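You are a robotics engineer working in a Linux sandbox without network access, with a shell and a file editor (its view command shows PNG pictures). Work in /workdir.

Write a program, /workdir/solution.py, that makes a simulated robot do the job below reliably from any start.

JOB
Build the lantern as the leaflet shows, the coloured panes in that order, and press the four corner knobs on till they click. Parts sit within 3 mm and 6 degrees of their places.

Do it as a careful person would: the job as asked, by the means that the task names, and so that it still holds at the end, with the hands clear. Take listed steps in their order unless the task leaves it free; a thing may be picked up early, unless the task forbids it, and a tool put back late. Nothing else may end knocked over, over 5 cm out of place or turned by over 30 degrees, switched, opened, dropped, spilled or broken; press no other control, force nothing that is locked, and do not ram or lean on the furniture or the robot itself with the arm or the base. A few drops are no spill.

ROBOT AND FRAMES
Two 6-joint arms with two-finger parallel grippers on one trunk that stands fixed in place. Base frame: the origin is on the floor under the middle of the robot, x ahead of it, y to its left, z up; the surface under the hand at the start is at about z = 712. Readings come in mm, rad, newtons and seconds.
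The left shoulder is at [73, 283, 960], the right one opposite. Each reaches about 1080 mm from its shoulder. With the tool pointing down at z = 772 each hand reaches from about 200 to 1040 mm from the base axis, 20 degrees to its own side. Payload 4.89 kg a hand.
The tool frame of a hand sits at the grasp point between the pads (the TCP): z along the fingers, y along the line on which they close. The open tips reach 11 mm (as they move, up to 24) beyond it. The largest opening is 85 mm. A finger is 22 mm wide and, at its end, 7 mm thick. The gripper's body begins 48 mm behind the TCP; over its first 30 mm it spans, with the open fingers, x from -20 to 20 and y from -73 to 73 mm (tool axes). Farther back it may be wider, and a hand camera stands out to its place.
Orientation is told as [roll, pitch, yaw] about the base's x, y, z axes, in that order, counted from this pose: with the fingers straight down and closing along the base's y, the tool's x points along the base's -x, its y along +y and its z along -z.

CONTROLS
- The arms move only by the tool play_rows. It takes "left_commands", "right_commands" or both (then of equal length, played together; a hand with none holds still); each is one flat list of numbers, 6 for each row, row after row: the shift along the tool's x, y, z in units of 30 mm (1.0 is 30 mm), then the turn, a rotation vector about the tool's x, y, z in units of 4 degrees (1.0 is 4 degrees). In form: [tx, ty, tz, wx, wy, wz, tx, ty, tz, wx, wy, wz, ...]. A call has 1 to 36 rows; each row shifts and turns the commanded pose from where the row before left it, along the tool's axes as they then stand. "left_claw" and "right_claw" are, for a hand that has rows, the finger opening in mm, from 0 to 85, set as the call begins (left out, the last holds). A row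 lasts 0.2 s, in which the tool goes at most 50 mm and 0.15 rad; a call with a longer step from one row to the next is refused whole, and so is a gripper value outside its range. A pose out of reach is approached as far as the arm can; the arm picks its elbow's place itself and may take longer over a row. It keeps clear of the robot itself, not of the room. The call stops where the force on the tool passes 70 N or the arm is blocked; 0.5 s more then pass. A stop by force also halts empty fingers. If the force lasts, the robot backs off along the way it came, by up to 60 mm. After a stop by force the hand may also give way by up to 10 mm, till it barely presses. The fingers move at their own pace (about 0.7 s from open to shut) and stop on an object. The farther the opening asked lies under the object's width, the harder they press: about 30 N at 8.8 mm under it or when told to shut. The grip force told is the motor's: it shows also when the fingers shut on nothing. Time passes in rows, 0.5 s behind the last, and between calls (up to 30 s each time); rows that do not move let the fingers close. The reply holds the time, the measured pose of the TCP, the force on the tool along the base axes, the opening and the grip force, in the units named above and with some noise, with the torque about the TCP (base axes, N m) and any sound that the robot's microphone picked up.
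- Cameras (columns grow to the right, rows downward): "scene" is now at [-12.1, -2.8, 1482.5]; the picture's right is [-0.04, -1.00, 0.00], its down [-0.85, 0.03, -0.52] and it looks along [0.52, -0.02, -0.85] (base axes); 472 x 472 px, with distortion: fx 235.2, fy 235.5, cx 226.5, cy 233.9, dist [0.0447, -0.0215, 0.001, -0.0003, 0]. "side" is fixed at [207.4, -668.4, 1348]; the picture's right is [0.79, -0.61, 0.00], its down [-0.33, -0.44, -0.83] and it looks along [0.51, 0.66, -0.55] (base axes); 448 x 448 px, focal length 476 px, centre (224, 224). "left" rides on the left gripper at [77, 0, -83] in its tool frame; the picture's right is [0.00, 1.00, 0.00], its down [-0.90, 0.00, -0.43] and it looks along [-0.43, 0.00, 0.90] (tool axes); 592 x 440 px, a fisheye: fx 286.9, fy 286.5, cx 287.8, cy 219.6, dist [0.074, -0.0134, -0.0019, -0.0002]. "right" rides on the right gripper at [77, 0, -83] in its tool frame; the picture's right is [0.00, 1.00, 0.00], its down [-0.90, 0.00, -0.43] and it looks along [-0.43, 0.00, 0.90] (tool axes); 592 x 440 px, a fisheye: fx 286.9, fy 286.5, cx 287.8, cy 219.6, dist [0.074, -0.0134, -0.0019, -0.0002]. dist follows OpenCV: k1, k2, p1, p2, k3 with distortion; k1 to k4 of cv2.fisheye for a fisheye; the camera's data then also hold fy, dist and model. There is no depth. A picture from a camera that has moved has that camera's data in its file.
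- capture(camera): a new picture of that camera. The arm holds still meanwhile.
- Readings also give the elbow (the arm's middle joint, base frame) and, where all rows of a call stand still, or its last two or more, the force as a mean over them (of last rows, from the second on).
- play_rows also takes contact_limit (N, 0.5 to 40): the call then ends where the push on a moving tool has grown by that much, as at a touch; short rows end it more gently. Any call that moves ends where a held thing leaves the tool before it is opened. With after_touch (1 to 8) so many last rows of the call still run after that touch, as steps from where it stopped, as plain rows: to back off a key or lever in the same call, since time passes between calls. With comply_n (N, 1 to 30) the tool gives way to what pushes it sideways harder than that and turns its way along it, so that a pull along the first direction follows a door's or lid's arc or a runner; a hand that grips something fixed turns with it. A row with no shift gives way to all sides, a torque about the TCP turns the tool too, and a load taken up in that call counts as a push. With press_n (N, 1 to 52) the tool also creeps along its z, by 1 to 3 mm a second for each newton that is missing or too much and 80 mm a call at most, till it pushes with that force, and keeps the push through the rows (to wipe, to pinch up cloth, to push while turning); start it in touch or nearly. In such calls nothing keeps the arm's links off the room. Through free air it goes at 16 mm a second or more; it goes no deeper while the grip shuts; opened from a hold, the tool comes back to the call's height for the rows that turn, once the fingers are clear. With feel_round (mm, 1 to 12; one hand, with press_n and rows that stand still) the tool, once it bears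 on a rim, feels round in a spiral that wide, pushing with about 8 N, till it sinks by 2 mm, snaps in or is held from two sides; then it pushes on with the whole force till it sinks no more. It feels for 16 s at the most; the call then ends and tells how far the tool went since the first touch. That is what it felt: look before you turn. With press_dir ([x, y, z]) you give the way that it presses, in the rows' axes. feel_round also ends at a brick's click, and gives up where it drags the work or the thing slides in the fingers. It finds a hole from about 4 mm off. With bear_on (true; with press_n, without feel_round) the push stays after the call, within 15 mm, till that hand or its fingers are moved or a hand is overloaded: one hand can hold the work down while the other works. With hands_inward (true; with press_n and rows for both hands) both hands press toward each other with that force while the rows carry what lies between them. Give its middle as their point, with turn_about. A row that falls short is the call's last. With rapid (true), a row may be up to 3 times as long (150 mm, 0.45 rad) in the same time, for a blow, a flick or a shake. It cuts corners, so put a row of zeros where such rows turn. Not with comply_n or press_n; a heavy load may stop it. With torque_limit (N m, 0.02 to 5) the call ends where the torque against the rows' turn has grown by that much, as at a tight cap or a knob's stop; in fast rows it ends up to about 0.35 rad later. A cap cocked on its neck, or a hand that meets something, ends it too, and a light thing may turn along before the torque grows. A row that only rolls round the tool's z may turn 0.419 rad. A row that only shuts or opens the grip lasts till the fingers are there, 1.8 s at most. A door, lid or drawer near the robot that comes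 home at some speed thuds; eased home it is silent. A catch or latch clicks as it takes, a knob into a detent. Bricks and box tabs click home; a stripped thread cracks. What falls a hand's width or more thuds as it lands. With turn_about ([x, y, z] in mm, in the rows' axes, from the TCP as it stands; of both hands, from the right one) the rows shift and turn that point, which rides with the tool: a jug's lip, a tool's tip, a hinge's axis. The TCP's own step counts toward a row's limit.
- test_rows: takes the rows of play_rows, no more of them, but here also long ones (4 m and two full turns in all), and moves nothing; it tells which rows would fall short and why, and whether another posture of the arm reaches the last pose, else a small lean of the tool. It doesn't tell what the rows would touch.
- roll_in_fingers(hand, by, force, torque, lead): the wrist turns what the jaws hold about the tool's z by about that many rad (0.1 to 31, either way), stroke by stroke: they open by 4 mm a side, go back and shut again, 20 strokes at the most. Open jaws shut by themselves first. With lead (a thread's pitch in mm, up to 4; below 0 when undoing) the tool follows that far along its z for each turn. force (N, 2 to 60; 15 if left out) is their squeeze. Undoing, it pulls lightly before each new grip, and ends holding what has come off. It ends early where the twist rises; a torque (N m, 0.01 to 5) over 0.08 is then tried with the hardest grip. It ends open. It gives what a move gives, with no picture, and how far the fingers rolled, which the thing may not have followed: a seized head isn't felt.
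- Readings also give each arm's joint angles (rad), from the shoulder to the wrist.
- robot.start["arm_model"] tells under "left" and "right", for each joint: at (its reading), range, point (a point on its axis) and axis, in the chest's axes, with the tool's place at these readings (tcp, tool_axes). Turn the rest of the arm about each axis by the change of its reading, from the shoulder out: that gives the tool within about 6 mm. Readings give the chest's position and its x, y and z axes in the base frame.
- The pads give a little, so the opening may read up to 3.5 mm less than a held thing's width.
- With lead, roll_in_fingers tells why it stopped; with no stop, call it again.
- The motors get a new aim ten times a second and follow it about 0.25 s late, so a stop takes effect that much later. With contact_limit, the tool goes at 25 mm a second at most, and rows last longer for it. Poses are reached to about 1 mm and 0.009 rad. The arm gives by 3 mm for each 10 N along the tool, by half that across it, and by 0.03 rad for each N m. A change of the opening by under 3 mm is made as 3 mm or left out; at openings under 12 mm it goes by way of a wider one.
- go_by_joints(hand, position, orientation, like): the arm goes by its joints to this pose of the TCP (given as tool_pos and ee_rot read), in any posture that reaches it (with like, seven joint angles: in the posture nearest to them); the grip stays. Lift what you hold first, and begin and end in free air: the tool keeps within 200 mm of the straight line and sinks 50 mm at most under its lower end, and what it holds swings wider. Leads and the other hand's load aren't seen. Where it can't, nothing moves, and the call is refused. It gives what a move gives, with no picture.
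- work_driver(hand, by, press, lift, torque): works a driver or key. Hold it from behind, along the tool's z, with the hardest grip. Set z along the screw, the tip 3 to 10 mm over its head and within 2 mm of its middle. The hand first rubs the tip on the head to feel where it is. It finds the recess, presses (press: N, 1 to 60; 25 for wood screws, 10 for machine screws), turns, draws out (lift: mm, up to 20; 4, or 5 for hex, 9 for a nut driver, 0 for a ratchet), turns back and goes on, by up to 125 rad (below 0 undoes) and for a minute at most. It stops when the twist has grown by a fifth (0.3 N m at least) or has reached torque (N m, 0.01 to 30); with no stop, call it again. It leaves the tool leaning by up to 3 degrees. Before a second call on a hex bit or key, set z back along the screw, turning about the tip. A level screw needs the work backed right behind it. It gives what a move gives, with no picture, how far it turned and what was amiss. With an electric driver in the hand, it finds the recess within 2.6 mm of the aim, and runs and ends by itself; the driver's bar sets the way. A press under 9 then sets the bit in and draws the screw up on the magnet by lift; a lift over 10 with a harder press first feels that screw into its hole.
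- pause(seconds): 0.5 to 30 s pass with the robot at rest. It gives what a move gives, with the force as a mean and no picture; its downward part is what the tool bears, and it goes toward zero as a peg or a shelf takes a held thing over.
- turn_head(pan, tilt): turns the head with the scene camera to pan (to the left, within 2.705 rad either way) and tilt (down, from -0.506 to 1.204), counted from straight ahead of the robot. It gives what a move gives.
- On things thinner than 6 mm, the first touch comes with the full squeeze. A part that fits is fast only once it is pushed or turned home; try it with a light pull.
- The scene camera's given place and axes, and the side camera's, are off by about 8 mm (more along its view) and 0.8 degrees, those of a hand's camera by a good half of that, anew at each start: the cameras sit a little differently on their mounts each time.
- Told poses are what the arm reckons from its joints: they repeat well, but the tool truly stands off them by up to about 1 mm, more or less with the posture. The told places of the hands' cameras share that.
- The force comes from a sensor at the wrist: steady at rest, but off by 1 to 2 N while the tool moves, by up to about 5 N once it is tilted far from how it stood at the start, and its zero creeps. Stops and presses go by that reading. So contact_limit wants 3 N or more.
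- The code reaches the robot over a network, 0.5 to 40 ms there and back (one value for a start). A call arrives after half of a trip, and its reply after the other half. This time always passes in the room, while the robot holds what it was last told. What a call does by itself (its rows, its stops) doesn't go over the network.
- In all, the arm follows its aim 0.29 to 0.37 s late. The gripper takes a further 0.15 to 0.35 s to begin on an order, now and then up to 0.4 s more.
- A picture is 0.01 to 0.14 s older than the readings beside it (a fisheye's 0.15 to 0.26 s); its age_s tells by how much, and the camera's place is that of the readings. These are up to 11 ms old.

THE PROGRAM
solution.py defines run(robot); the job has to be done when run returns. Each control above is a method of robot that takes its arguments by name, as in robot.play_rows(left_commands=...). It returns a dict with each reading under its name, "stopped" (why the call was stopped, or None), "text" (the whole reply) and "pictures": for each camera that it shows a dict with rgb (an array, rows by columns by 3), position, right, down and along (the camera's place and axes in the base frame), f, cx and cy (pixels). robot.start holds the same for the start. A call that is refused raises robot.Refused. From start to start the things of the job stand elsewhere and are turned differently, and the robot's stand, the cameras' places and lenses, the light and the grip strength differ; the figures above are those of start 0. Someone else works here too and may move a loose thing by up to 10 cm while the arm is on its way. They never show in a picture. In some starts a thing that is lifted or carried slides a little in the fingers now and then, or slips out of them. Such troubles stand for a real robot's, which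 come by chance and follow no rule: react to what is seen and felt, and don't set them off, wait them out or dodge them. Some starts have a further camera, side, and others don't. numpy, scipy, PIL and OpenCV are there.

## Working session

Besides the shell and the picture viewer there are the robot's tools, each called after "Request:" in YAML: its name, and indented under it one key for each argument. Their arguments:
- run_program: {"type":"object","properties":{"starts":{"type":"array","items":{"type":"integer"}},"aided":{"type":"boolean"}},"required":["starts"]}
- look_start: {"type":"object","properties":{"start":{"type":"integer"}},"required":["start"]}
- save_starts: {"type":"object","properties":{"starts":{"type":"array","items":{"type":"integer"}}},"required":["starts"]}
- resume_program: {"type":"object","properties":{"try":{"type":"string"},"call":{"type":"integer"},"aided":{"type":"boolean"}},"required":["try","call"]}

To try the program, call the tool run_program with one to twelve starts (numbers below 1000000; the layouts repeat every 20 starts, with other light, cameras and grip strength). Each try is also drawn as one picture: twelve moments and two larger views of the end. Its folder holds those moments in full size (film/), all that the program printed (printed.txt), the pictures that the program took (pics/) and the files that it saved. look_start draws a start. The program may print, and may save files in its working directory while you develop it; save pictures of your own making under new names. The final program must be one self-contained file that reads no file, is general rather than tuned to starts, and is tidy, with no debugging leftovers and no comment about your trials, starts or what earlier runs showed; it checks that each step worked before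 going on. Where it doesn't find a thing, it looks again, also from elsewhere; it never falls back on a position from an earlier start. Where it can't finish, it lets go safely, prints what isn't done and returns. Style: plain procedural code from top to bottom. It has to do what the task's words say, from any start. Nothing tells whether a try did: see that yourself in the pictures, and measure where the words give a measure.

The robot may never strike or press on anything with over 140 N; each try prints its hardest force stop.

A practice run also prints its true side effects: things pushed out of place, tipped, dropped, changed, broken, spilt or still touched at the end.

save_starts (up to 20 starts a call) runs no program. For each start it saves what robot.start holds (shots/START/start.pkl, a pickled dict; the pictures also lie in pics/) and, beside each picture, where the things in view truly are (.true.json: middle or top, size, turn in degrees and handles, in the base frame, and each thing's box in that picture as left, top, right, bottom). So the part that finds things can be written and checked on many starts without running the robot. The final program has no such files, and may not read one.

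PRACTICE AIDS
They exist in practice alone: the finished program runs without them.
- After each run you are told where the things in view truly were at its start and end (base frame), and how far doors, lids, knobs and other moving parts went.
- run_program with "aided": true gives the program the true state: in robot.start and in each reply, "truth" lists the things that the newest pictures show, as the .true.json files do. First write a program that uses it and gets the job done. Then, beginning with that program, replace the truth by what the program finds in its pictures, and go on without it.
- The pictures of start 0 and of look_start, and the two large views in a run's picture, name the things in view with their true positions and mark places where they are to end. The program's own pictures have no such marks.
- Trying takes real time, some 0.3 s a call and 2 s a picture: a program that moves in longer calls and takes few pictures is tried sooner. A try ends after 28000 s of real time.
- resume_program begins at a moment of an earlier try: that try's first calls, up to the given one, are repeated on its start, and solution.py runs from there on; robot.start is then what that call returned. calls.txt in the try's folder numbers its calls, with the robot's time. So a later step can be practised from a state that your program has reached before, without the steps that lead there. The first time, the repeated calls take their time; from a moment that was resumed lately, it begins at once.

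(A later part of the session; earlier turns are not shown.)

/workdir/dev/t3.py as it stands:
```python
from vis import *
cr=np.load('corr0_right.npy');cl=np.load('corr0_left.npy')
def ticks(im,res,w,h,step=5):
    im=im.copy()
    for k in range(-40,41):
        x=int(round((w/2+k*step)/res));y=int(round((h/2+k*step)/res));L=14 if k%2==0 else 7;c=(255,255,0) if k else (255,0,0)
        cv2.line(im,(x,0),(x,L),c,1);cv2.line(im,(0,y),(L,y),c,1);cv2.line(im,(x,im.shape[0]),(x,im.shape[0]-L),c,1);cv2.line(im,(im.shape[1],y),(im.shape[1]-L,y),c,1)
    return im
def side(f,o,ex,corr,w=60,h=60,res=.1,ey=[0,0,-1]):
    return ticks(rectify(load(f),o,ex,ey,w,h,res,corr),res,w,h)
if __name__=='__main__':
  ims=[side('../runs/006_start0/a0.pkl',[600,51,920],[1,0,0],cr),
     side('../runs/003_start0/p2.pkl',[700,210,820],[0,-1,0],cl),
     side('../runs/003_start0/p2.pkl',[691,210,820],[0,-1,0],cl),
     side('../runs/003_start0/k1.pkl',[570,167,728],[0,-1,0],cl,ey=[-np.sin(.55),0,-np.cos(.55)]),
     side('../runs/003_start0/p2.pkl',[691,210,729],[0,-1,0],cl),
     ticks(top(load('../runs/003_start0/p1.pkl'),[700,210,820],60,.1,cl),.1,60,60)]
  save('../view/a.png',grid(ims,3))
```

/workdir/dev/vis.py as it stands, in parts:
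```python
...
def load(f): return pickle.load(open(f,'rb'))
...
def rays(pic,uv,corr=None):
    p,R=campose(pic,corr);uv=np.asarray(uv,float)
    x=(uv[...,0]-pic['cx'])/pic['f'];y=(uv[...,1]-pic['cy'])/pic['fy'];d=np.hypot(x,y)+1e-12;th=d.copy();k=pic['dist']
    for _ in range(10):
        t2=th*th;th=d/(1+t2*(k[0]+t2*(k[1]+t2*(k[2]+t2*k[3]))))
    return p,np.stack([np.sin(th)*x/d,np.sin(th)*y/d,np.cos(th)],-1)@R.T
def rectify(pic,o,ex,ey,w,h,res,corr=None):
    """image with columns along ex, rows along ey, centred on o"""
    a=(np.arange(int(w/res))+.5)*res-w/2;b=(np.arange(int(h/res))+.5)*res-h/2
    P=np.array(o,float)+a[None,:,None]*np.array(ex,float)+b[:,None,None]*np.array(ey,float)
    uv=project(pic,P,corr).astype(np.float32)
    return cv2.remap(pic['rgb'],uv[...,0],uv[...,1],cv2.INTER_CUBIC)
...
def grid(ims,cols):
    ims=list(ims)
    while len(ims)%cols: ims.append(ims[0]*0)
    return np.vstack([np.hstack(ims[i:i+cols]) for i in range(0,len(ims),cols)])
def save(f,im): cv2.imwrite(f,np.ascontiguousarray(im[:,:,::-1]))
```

Request:
run_program:
  starts: [3,1]
  aided: true

```text
start 3: the program ran to its end; ended at 15 s after 10 calls; force stops 0; side effects: none; picture: runs/009_start3/film.png
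truly, at the start (base frame, mm): grooved lantern post middle [825.0, 130.0, 778.0], turned -90.0 degrees; grooved lantern post middle [825.0, 60.0, 778.0], turned -90.0 degrees; grooved lantern post middle [750.0, 130.0, 778.0], turned 0.0 degrees; grooved lantern post middle [750.0, 60.0, 778.0], turned 0.0 degrees; red resin pane middle [829.0, -505.0, 763.0], turned -90.0 degrees; yellow resin pane middle [759.0, -370.0, 763.0], turned -90.0 degrees; green resin pane middle [829.0, -370.0, 763.0], turned -90.0 degrees; blue resin pane middle [759.0, -505.0, 763.0], turned -90.0 degrees; battery tea light middle [662.0, -91.0, 736.0], turned 157.0 degrees; lantern top frame middle [640.0, -370.0, 730.0], turned -90.0 degrees; copper lantern roof middle [611.0, -493.0, 744.0], turned -56.0 degrees; corner knob middle [869.0, 156.0, 722.0], turned 13.0 degrees; corner knob middle [563.0, -40.0, 722.0], turned -178.0 degrees; corner knob middle [564.0, 17.0, 722.0], turned 40.0 degrees; corner knob middle [543.0, -128.0, 722.0], turned -117.0 degrees; lantern project board middle [715.0, -200.0, 724.0], turned -90.0 degrees
truly, at the end (base frame, mm): grooved lantern post middle [825.0, 130.0, 778.0], turned -90.0 degrees; grooved lantern post middle [825.0, 60.0, 778.0], turned -90.0 degrees; grooved lantern post middle [750.0, 130.0, 778.0], turned 0.0 degrees; grooved lantern post middle [750.0, 60.0, 778.0], turned 0.0 degrees; red resin pane middle [829.0, -505.0, 763.0], turned -90.0 degrees; yellow resin pane middle [759.0, -370.0, 763.0], turned -90.0 degrees; green resin pane middle [829.0, -370.0, 763.0], turned -90.0 degrees; blue resin pane middle [759.0, -505.0, 763.0], turned -90.0 degrees; battery tea light middle [662.0, -91.0, 736.0], turned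 157.0 degrees; lantern top frame middle [640.0, -370.0, 730.0], turned -90.0 degrees; copper lantern roof middle [611.0, -493.0, 744.0], turned -56.0 degrees; corner knob middle [563.0, -40.0, 722.0], turned -178.0 degrees; corner knob middle [564.0, 17.0, 722.0], turned 40.0 degrees; corner knob middle [543.0, -128.0, 722.0], turned -117.0 degrees; lantern project board middle [715.0, -200.0, 724.0], turned -90.0 degrees; lantern base middle [755.0, -200.0, 726.0], turned -90.0 degrees
move left [ 543 -128  940] -> [543.3, -128.5, 939.9] [0.002, 0.001, -0.002] F [0.3, 0.1, -0.6] [-0.04, 0.06, 0.01] w 39.9 0.1 None t 3.3 
move left [ 543 -128  775] -> [543.4, -128.5, 775.0] [0.0, 0.001, -0.002] F [-0.3, 0.2, 0.5] [-0.05, -0.02, 0.01] w 39.9 0.1 None t 4.9 
move left [ 543 -128  960] -> [543.2, -128.2, 960.2] [-0.002, 0.001, -0.002] F [-0.4, -0.2, -0.5] [0.02, -0.03, 0.0] w 39.9 0.1 None t 6.6 
move left [ 755 -200  960] -> [713.3, -185.4, 959.1] [-0.002, 0.001, -0.002] F [0.2, -0.5, -0.1] [0.07, 0.05, 0.0] w 39.9 0.1 None t 8.3 {'left hand out of reach, approached as far as the arm can': 'row 5 (row 5: joint 3 at its end (1 is at the shoulder); short by 7.0 mm and 0.0 rad)'}
move left [ 755 -200  900] -> [713.4, -185.2, 899.7] [0.0, 0.001, -0.002] F [-0.2, -0.3, 0.6] [0.04, -0.02, 0.0] w 39.9 0.1 None t 9.4 
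move left [ 655 -200  960] -> [613.5, -185.4, 958.9] [0.0, 0.0, 0.0] F [0.0, 0.4, -0.1] [-0.05, 0.02, 0.0] w 39.9 0.2 None t 10.6 
move left [ 543 -128  960] -> [501.5, -113.6, 958.5] [-0.002, 0.0, 0.0] F [0.1, -0.7, -0.7] [0.08, 0.04, 0.01] w 39.9 0.0 None t 12.0 
move left [ 800 -260  900] -> [703.8, -216.7, 911.4] [-0.004, -0.005, 0.0] F [0.6, -0.2, -0.4] [0.01, 0.09, 0.01] w 39.9 0.1 None t 14.4 {'left hand out of reach, approached as far as the arm can': 'row 7 (row 7: joint 3 at its end (1 is at the shoulder); short by 26.0 mm and 0.0 rad)'}
move left [ 800 -260  820] -> [703.2, -217.4, 832.3] [-0.004, -0.005, 0.0] F [-0.3, -0.1, 0.2] [0.01, -0.02, 0.01] w 39.9 0.0 None t 15.4

start 1: the program ran to its end; ended at 20 s after 12 calls; force stops 0; side effects: none; picture: runs/009_start1/film.png
truly, at the start (base frame, mm): grooved lantern post middle [825.0, 280.0, 778.0], turned -90.0 degrees; grooved lantern post middle [825.0, 210.0, 778.0], turned -90.0 degrees; grooved lantern post middle [750.0, 280.0, 778.0], turned 0.0 degrees; grooved lantern post middle [750.0, 210.0, 778.0], turned 0.0 degrees; red resin pane middle [829.0, -355.0, 763.0], turned -90.0 degrees; yellow resin pane middle [759.0, -220.0, 763.0], turned -90.0 degrees; green resin pane middle [829.0, -220.0, 763.0], turned -90.0 degrees; blue resin pane middle [759.0, -355.0, 763.0], turned -90.0 degrees; battery tea light middle [674.0, 60.0, 736.0], turned 113.0 degrees; lantern top frame middle [640.0, -220.0, 730.0], turned -90.0 degrees; copper lantern roof middle [561.0, -432.0, 742.0], turned 109.0 degrees; corner knob middle [688.0, 345.0, 722.0], turned 148.0 degrees; corner knob middle [654.0, 8.0, 728.0], turned 59.0 degrees; corner knob middle [706.0, 158.0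, 728.0], turned 29.0 degrees; corner knob middle [590.0, -21.0, 728.0], turned -2.0 degrees; lantern base middle [755.0, -50.0, 726.0], turned -90.0 degrees
truly, at the end (base frame, mm): grooved lantern post middle [825.0, 280.0, 778.0], turned -90.0 degrees; grooved lantern post middle [825.0, 210.0, 778.0], turned -90.0 degrees; grooved lantern post middle [750.0, 280.0, 778.0], turned 0.0 degrees; grooved lantern post middle [750.0, 210.0, 778.0], turned 0.0 degrees; red resin pane middle [829.0, -355.0, 763.0], turned -90.0 degrees; yellow resin pane middle [759.0, -220.0, 763.0], turned -90.0 degrees; green resin pane middle [829.0, -220.0, 763.0], turned -90.0 degrees; blue resin pane middle [759.0, -355.0, 763.0], turned -90.0 degrees; battery tea light middle [674.0, 59.0, 736.0], turned 113.0 degrees; lantern top frame middle [640.0, -220.0, 730.0], turned -90.0 degrees; copper lantern roof middle [561.0, -432.0, 742.0], turned 109.0 degrees; corner knob middle [688.0, 345.0, 722.0], turned 148.0 degrees; corner knob middle [654.0, 8.0, 728.0], turned 59.0 degrees; corner knob middle [706.0, 158.0, 728.0], turned 29.0 degrees; corner knob middle [590.0, -21.0, 728.0], turned -2.0 degrees; lantern project board middle [715.0, -50.0, 724.0], turned -90.0 degrees
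move left [674.  60. 749.] -> [674.4, 60.6, 749.3] [-0.003, 0.002, -0.002] F [-0.1, 0.0, 0.2] [0.01, -0.03, 0.01] w 60.4 0.0 None t 7.7 
move left [674.  60. 749.] -> [674.5, 60.6, 749.3] [-0.003, 0.002, -0.002] F [0.3, 0.0, 0.2] [0.01, 0.02, 0.01] w 41.2 0.0 None t 9.6 {'left_mean force': [0.08, -0.1, 0.12], 'right_mean force': [0.81, 0.47, -0.87]}
move left [674.  60. 749.] -> [674.5, 60.6, 749.3] [-0.003, 0.002, -0.002] F [0.3, 0.3, 0.4] [-0.04, 0.02, 0.01] w 38.0 4.6 None t 11.4 {'left_mean force': [0.1, -0.02, 0.27], 'right_mean force': [0.82, 0.44, -0.84]}
move left [674.  60. 799.] -> [674.2, 60.9, 798.5] [-0.003, 0.002, -0.002] F [0.4, 0.4, -0.8] [-0.03, 0.05, -0.01] w 38.0 5.1 None t 12.4 
[([674.0, 60.0, 786.0], 113.0, 0)]
move left [674.  60. 899.] -> [674.3, 59.9, 899.6] [-0.003, 0.002, -0.002] F [0.2, 0.3, -0.8] [-0.04, 0.03, -0.01] w 38.0 4.1 None t 13.7 
[([674.0, 59.0, 886.0], 113.0, 0)]
move left [674.  60. 749.] -> [674.7, 60.1, 749.1] [-0.003, 0.003, -0.002] F [-0.1, -0.1, 0.7] [0.04, 0.01, 0.01] w 38.0 4.0 None t 16.6 
move left [674.  60. 749.] -> [674.7, 60.1, 749.1] [-0.003, 0.003, -0.002] F [0.3, -0.1, 0.4] [0.02, 0.02, 0.02] w 50.4 0.2 None t 18.4 {'left_mean force': [0.0, -0.13, 0.48], 'right_mean force': [0.55, 0.78, -0.56]}
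```

```bash
cd /workdir
cd dev; cat > t5.py <<'E'
from t3 import *
R='../runs/004_start0/'
def sd(f,o,w=260,h=300,res=.4):
    im=rectify(load(f),o,[1,0,0],[0,0,-1],w,h,res,cr)
    im=(255*(im/255.)**.6).astype(np.uint8)
    for k in range(-20,21):
        x=int((w/2+k*20)/res);y=int((h/2+k*20)/res)
        c=(255,0,0) if k==0 else (0,255,255)
        im[::4,x%im.shape[1]]=c if 0<=x<im.shape[1] else im[::4,x%im.shape[1]]
        if 0<=y<im.shape[0]: im[y,::4]=c
    return im
ims=[sd(R+f'g{i}.pkl',[600,100,1000]) for i in range(3)]
save('../view/a.png',grid(ims,3))
# leaflet corners by triangulation
def tri(obs):
    A=0;b=0
    for f,uv in obs:
        p,d=rays(load(f),[591-uv[0],439-uv[1]],cr);M=np.eye(3)-np.outer(d,d);A=A+M;b=b+M@p
    return np.linalg.solve(A,b).round(1)
Q='../runs/002_start0/'
print('top right',tri([(Q+'l0.pkl',(418,45)),(Q+'l2.pkl',(1626-1184,137)),(Q+'l3.pkl',(541,587-440))]))
print('top left',tri([(Q+'l1.pkl',(674-592,93)),(Q+'l2.pkl',(1254-1184,150)),(Q+'l4.pkl',(769-592,502-440))]))
print('bottom left',tri([(Q+'l0.pkl',(142,249)),(Q+'l1.pkl',(681-592,325)),(Q+'l3.pkl',(169,861-440)),(Q+'l4.pkl',(763-592,782-440))]))
E
python3 t5.py
```

```text
top right [ 955.4 -262.8  977.9]
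top left [961.9 154.7 981.5]
bottom left [808.9 156.1 728. ]
```

View /workdir/view/a.png

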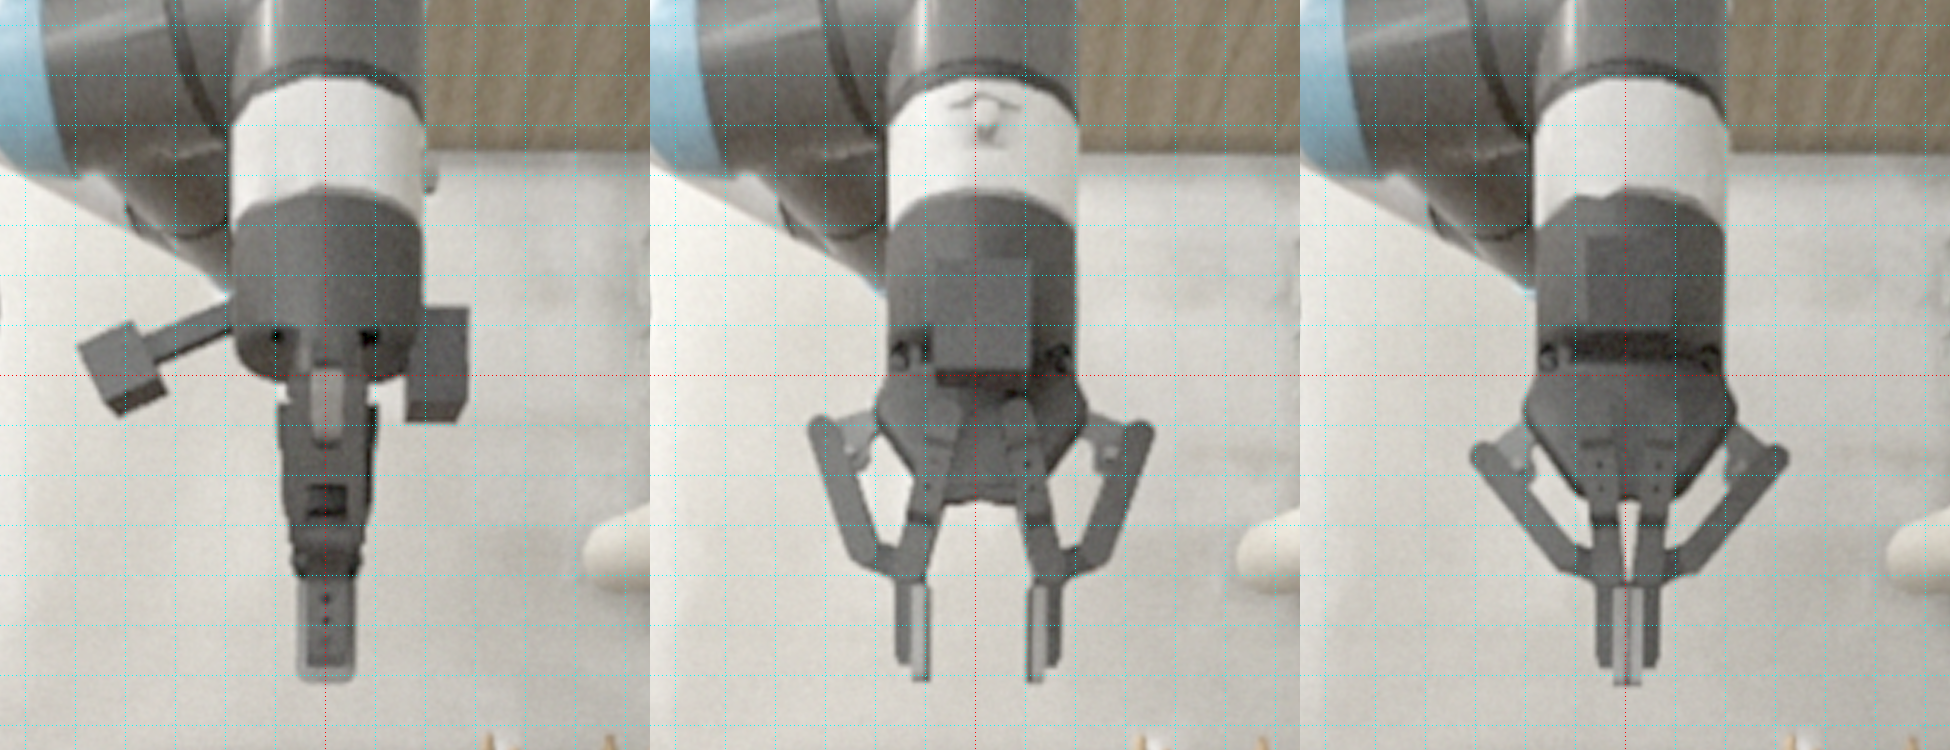

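```bash
cd /workdir && ls && cat dev/explib.py && cat dev/vis.py
```

```text
dev
pics
runs
shots
solution.py
start0
truth_list.py
view
import numpy as np, cv2, pickle
from scipy.spatial.transform import Rotation as Rot
DOWN=np.diag([-1.,1.,-1.])
def ori(yaw=0,pitch=0,roll=0):
    return Rot.from_euler('xyz',[roll,pitch,yaw],degrees=True).as_matrix()@DOWN
S={}
def init(robot):
    S['robot']=robot; S['r']=robot.start; S['n']=0
def pose(h):
    r=S['r']; return np.array(r[h+'_tool_pos'],float), Rot.from_euler('xyz',r[h+'_ee_rot']).as_matrix()@DOWN
def rows_to(p0,R0,p1,R1,step=40,turn=0.13):
    rv=Rot.from_matrix(R0.T@R1).as_rotvec()
    n=max(1,int(np.ceil(max(np.linalg.norm(p1-p0)/step,np.linalg.norm(rv)/turn))))
    out=[];R=R0
    for i in range(n):
        out.append(list(R.T@(p1-p0)/n/30)+list(np.degrees(rv/n)/4))
        R=R@Rot.from_rotvec(rv/n).as_matrix()
    return out
def play(h,rows,claw=None,**kw):
    for i in range(0,len(rows),36):
        a={h+'_commands':[float(v) for r in rows[i:i+36] for v in r]}
        if claw is not None: a[h+'_claw']=claw
        S['r']=S['robot'].play_rows(**a,**kw)
        if S['r']['stopped']: break
    return S['r']
def move(h,p,R=None,claw=None,step=40,still=0,quiet=False,**kw):
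    p0,R0=S.get(h) or pose(h)
    R=R0 if R is None else R
    r=play(h,rows_to(p0,R0,np.array(p,float),R,step)+[[0]*6]*still,claw,**kw)
    S[h]=(np.array(p,float),R)
    if r['stopped'] or 'press_n' in kw or 'comply_n' in kw: S[h]=pose(h)
    if not quiet: print('move',h,np.round(p,1),'->',r[h+'_tool_pos'],r[h+'_ee_rot'],'F',r[h+'_ft_force'],r[h+'_ft_torque'],'w',r[h+'_width'],r[h+'_finger_force'],str(r['stopped'])[:60],'t',r['t'],{k:v for k,v in r.items() if k not in S['robot'].start and 'joints allow' not in k and 'stopped' not in k} or '')
    return r
def grip(h,w,n=3):
    return move(h,(S.get(h) or pose(h))[0],claw=w,still=n)
def where(name):
    return [(t['centre'],t['yaw'],t['tilt']) for t in S['r'].get('truth',[]) if name in t['name']]
def snap(cam,name):
    r=S['robot'].capture(camera=cam)
    pic=dict(r['pictures'][cam])
    if cam in('left','right'):
        pic['tcp']=pose(cam)
    pic['truth']=r.get('truth')
    pickle.dump(pic,open(name+'.pkl','wb'))
    return r
import numpy as np, cv2, pickle
from scipy.spatial.transform import Rotation as Rot
from scipy.optimize import least_squares
from scipy.ndimage import map_coordinates
def load(f): return pickle.load(open(f,'rb'))
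def campose(pic,corr=None):
    R=np.array([pic['right'],pic['down'],pic['along']]).T
    u,_,vt=np.linalg.svd(R);R=u@vt
    p=np.array(pic['position'],float)
    if corr is not None:
        p=p+R@corr[:3]; R=R@Rot.from_rotvec(corr[3:]).as_matrix()
    return p,R
def project(pic,P,corr=None):
    p,R=campose(pic,corr)
    Q=(np.asarray(P,float)-p)@R
    r=np.hypot(Q[...,0],Q[...,1])+1e-9;th=np.arctan2(r,Q[...,2]);k=pic['dist'];t2=th*th
    s=th*(1+t2*(k[0]+t2*(k[1]+t2*(k[2]+t2*k[3]))))/r
    return np.stack([pic['cx']+pic['f']*s*Q[...,0],pic['cy']+pic['fy']*s*Q[...,1]],-1)
def rays(pic,uv,corr=None):
    p,R=campose(pic,corr);uv=np.asarray(uv,float)
    x=(uv[...,0]-pic['cx'])/pic['f'];y=(uv[...,1]-pic['cy'])/pic['fy'];d=np.hypot(x,y)+1e-12;th=d.copy();k=pic['dist']
    for _ in range(10):
        t2=th*th;th=d/(1+t2*(k[0]+t2*(k[1]+t2*(k[2]+t2*k[3]))))
    return p,np.stack([np.sin(th)*x/d,np.sin(th)*y/d,np.cos(th)],-1)@R.T
def rectify(pic,o,ex,ey,w,h,res,corr=None):
    """image with columns along ex, rows along ey, centred on o"""
    a=(np.arange(int(w/res))+.5)*res-w/2;b=(np.arange(int(h/res))+.5)*res-h/2
    P=np.array(o,float)+a[None,:,None]*np.array(ex,float)+b[:,None,None]*np.array(ey,float)
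    uv=project(pic,P,corr).astype(np.float32)
    return cv2.remap(pic['rgb'],uv[...,0],uv[...,1],cv2.INTER_CUBIC)
def top(pic,o,w,res,corr=None): return rectify(pic,o,[0,-1,0],[-1,0,0],w,w,res,corr)
def grid(ims,cols):
    ims=list(ims)
    while len(ims)%cols: ims.append(ims[0]*0)
    return np.vstack([np.hstack(ims[i:i+cols]) for i in range(0,len(ims),cols)])
def save(f,im): cv2.imwrite(f,np.ascontiguousarray(im[:,:,::-1]))
```

```bash
cd /workdir && cat dev/t2.py && cat dev/mont.py && cat truth_list.py && ls dev runs shots/0 shots/0/pics && cat shots/0/pics/*scene.true.json | head -c 6000
```

```text
from vis import *
np.set_printoptions(precision=2,suppress=True,linewidth=150)
def square(pic,c,corr,reach):
    res=0.2;w=2*reach+18
    g=np.log(top(pic,c,w,res,corr)[:,:,0].astype(np.float32)+8)
    n=int(10.6/res);m=int(15/res)
    sc=cv2.blur(g,(m,m))*m*m-cv2.blur(g,(n,n))*n*n
    sc=sc/(m*m-n*n)-cv2.blur(g,(n,n))
    k=int(9/res);s=sc[k:-k,k:-k];i,j=np.unravel_index(s.argmax(),s.shape);i+=k;j+=k
    g=top(pic,c,w,res,corr)[:,:,0].astype(np.float32)
    e=[]
    for prof,mid in((g[i-18:i+19].mean(0),j),(g[:,j-18:j+19].mean(1),i)):
        d=np.gradient(cv2.GaussianBlur(prof[None],(0,0),1.5)[0])
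        o=[]
        for sg in(-1,1):
            a=mid+sg*n//2;seg=sg*d[a-6:a+7];q=np.clip(seg.argmax(),1,11)
            o.append(a-6+q+0.5*(seg[q-1]-seg[q+1])/(seg[q-1]-2*seg[q]+seg[q+1]))
        e.append(o)
    e=(np.array(e)+.5)*res-w/2
    return np.array([c[0]-e[1].mean(),c[1]-e[0].mean(),c[2]]),e[:,1]-e[:,0],s.max()
C=np.array([[1,1,0],[1,-1,0],[-1,-1,0],[-1,1,0.]])
for h in('right','left'):
    pics=[load(f'../runs/004_start0/c{h}{i}.pkl') for i in range(11)]
    corr=np.zeros(6);x=np.r_[corr,705,-50,734,0,47.5]
    def holes(x): return x[6:9]+C@Rot.from_rotvec([0,0,x[9]]).as_matrix().T*x[10]
    for it in range(2):
        obs=[];sz=[]
        for i,p in enumerate(pics):
            for k,c in enumerate(holes(x)):
                q,s,sc=square(p,c,x[:6],8 if it==0 else 2)
                if sc>0.3: obs.append((i,k,project(p,q,x[:6])));sz.append(s)
        def res(x):
            H=holes(x);return np.concatenate([project(pics[i],H[k],x[:6])-uv for i,k,uv in obs])
        r=least_squares(res,x,loss='soft_l1',f_scale=.3,x_scale='jac');x=r.x
    print(h,len(obs),'corr',x[:3],np.degrees(x[3:6]),'base',x[6:9],np.degrees(x[9]),x[10],'rms',r.fun.std(),'size',np.mean(sz,0),np.std(sz,0))
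    cov=np.linalg.inv(r.jac.T@r.jac)*r.fun.var();print(' sd',np.sqrt(np.diag(cov)))
    for i in range(11): print('  ',i,np.array([f for o,f in zip(obs,r.fun.reshape(-1,2)) if o[0]==i]).ravel())
    np.save(f'corr0_{h}.npy',x[:6])
import pickle,numpy as np,cv2,sys
# usage: mont.py out run scale cols name[:x0,y0,x1,y1] ...   (hand pictures are turned upright)
out,run,sc,cols=sys.argv[1],sys.argv[2],float(sys.argv[3]),int(sys.argv[4])
ims=[]
for a in sys.argv[5:]:
    n,_,box=a.partition(':')
    if n.endswith('.png'): im=cv2.imread(f'{run}/{n}')
    else: im=pickle.load(open(f'{run}/{n}.pkl','rb'))['rgb'][:,:,::-1]
    if im.shape[1]==592: im=im[::-1,::-1]
    if box:
        x0,y0,x1,y1=map(int,box.split(',')); im=im[y0:y1,x0:x1]
    im=cv2.resize(im,None,fx=sc,fy=sc,interpolation=cv2.INTER_CUBIC)
    cv2.putText(im,n,(5,20),0,.6,(0,255,255),1)
    ims.append(im)
H=max(i.shape[0] for i in ims);W=max(i.shape[1] for i in ims)
ims=[np.pad(i,((0,H-i.shape[0]),(0,W-i.shape[1]),(0,0))) for i in ims]
while len(ims)%cols: ims.append(ims[0]*0)
cv2.imwrite(out,np.vstack([np.hstack(ims[i:i+cols]) for i in range(0,len(ims),cols)]))
import json,glob,pickle
for s in range(20):
    d=pickle.load(open(f'shots/{s}/start.pkl','rb'))
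    th={}
    for f in glob.glob(f'shots/{s}/pics/*.true.json'):
        for t in json.load(open(f))['things']:
            th[(t['name'],tuple(t['centre']))]=t
    print('==',s,list(d['pictures']),d['left_tool_pos'],d['right_tool_pos'],d['left_ee_rot'],d['right_ee_rot'],d['chest position'],d['head pan, tilt'])
    for k in sorted(th):
        t=th[k]; print('   ',t['name'],t['centre'],t['size'],t['yaw'],t['tilt'],t['foot_top_z'],{a:b for a,b in t.items() if a not in('name','centre','size','yaw','tilt','foot_top_z','box')} or '')
dev:
corr0_left.npy
corr0_right.npy
exp1.py
exp2.py
exp3.py
exp4.py
exp5.py
exp6.py
exp7.py
exp8.py
explib.py
mont.py
t1.py
t2.py
t3.py
t4.py
t5.py
vis.py

runs:
002_start0
003_start0
004_start0
005_start0
006_start0
007_start0
008_start1
008_start2
008_start3
008_start4
008_start5
008_start6
009_start1
009_start3

shots/0:
pics
start.pkl

shots/0/pics:
000_left.json
000_left.png
000_left.true.json
000_right.json
000_right.png
000_right.true.json
000_scene.json
000_scene.png
000_scene.true.json
000_side.json
000_side.png
000_side.true.json
{"time_s": 0.0, "things": [{"name": "grooved lantern post", "centre": [775.0, 280.0, 778.0], "size": [18.0, 18.0, 119.0], "yaw": -90.0, "tilt": 0, "foot_top_z": [719.0, 838.0], "box": [144, 158, 155, 179]}, {"name": "grooved lantern post", "centre": [775.0, 210.0, 778.0], "size": [18.0, 18.0, 119.0], "yaw": -90.0, "tilt": 0, "foot_top_z": [719.0, 838.0], "box": [161, 157, 171, 179]}, {"name": "grooved lantern post", "centre": [700.0, 280.0, 778.0], "size": [18.0, 18.0, 119.0], "yaw": 0.0, "tilt": 0, "foot_top_z": [719.0, 838.0], "box": [141, 171, 153, 193]}, {"name": "grooved lantern post", "centre": [700.0, 210.0, 778.0], "size": [18.0, 18.0, 119.0], "yaw": 0.0, "tilt": 0, "foot_top_z": [719.0, 838.0], "box":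 [160, 171, 169, 192]}, {"name": "red resin pane", "centre": [779.0, -355.0, 763.0], "size": [85.0, 3.0, 90.0], "yaw": -90.0, "tilt": 2, "foot_top_z": [718.0, 808.0], "box": [285, 156, 309, 173]}, {"name": "yellow resin pane", "centre": [709.0, -220.0, 763.0], "size": [85.0, 3.0, 90.0], "yaw": -90.0, "tilt": 2, "foot_top_z": [718.0, 808.0], "box": [257, 170, 280, 186]}, {"name": "green resin pane", "centre": [779.0, -220.0, 763.0], "size": [85.0, 3.0, 90.0], "yaw": -90.0, "tilt": 2, "foot_top_z": [718.0, 808.0], "box": [255, 158, 277, 175]}, {"name": "blue resin pane", "centre": [709.0, -355.0, 763.0], "size": [85.0, 3.0, 90.0], "yaw": -90.0, "tilt": 2, "foot_top_z": [718.0, 808.0], "box": [288, 168, 314, 184]}, {"name": "battery tea light", "centre": [519.0, -17.0, 735.0], "size": [38.0, 38.0, 36.0], "yaw": -168.0, "tilt": 21, "foot_top_z": [710.0, 760.0], "box": [217, 216, 227, 227]}, {"name": "lantern top frame", "centre": [590.0, -220.0, 730.0], "size": [120.0, 120.0, 9.0], "yaw": -90.0, "tilt": 0, "foot_top_z": [726.0, 735.0], "box": [255, 193, 290, 219]}, {"name": "copper lantern roof", "centre": [627.0, -359.0, 744.0], "size": [66.0, 66.0, 52.0], "yaw": -115.0, "tilt": 0, "foot_top_z": [718.0, 770.0], "box": [293, 188, 313, 205]}, {"name": "corner knob", "centre": [707.0, 165.0, 728.0], "size": [19.0, 19.0, 20.0], "yaw": 160.0, "tilt": 0, "foot_top_z": [718.0, 738.0]}, {"name": "corner knob", "centre": [570.0, 167.0, 728.0], "size": [19.0, 19.0, 20.0], "yaw": -77.0, "tilt": 0, "foot_top_z": [718.0, 738.0], "box": [173, 212, 179, 217]}, {"name": "corner knob", "centre": [817.0, 213.0, 722.0], "size": [19.0, 19.0, 20.0], "yaw": -170.0, "tilt": 0, "foot_top_z": [712.0, 732.0]}, {"name": "corner knob", "centre": [565.0, 264.0, 728.0], "size": [19.0, 19.0, 20.0], "yaw":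 -115.0, "tilt": 0, "foot_top_z": [718.0, 738.0], "box": [149, 214, 154, 220]}, {"name": "lantern base", "centre": [705.0, -50.0, 726.0], "size": [130.0, 130.0, 16.0], "yaw": -90.0, "tilt": 0, "foot_top_z": [718.0, 734.0], "box": [212, 174, 245, 200]}]}
```

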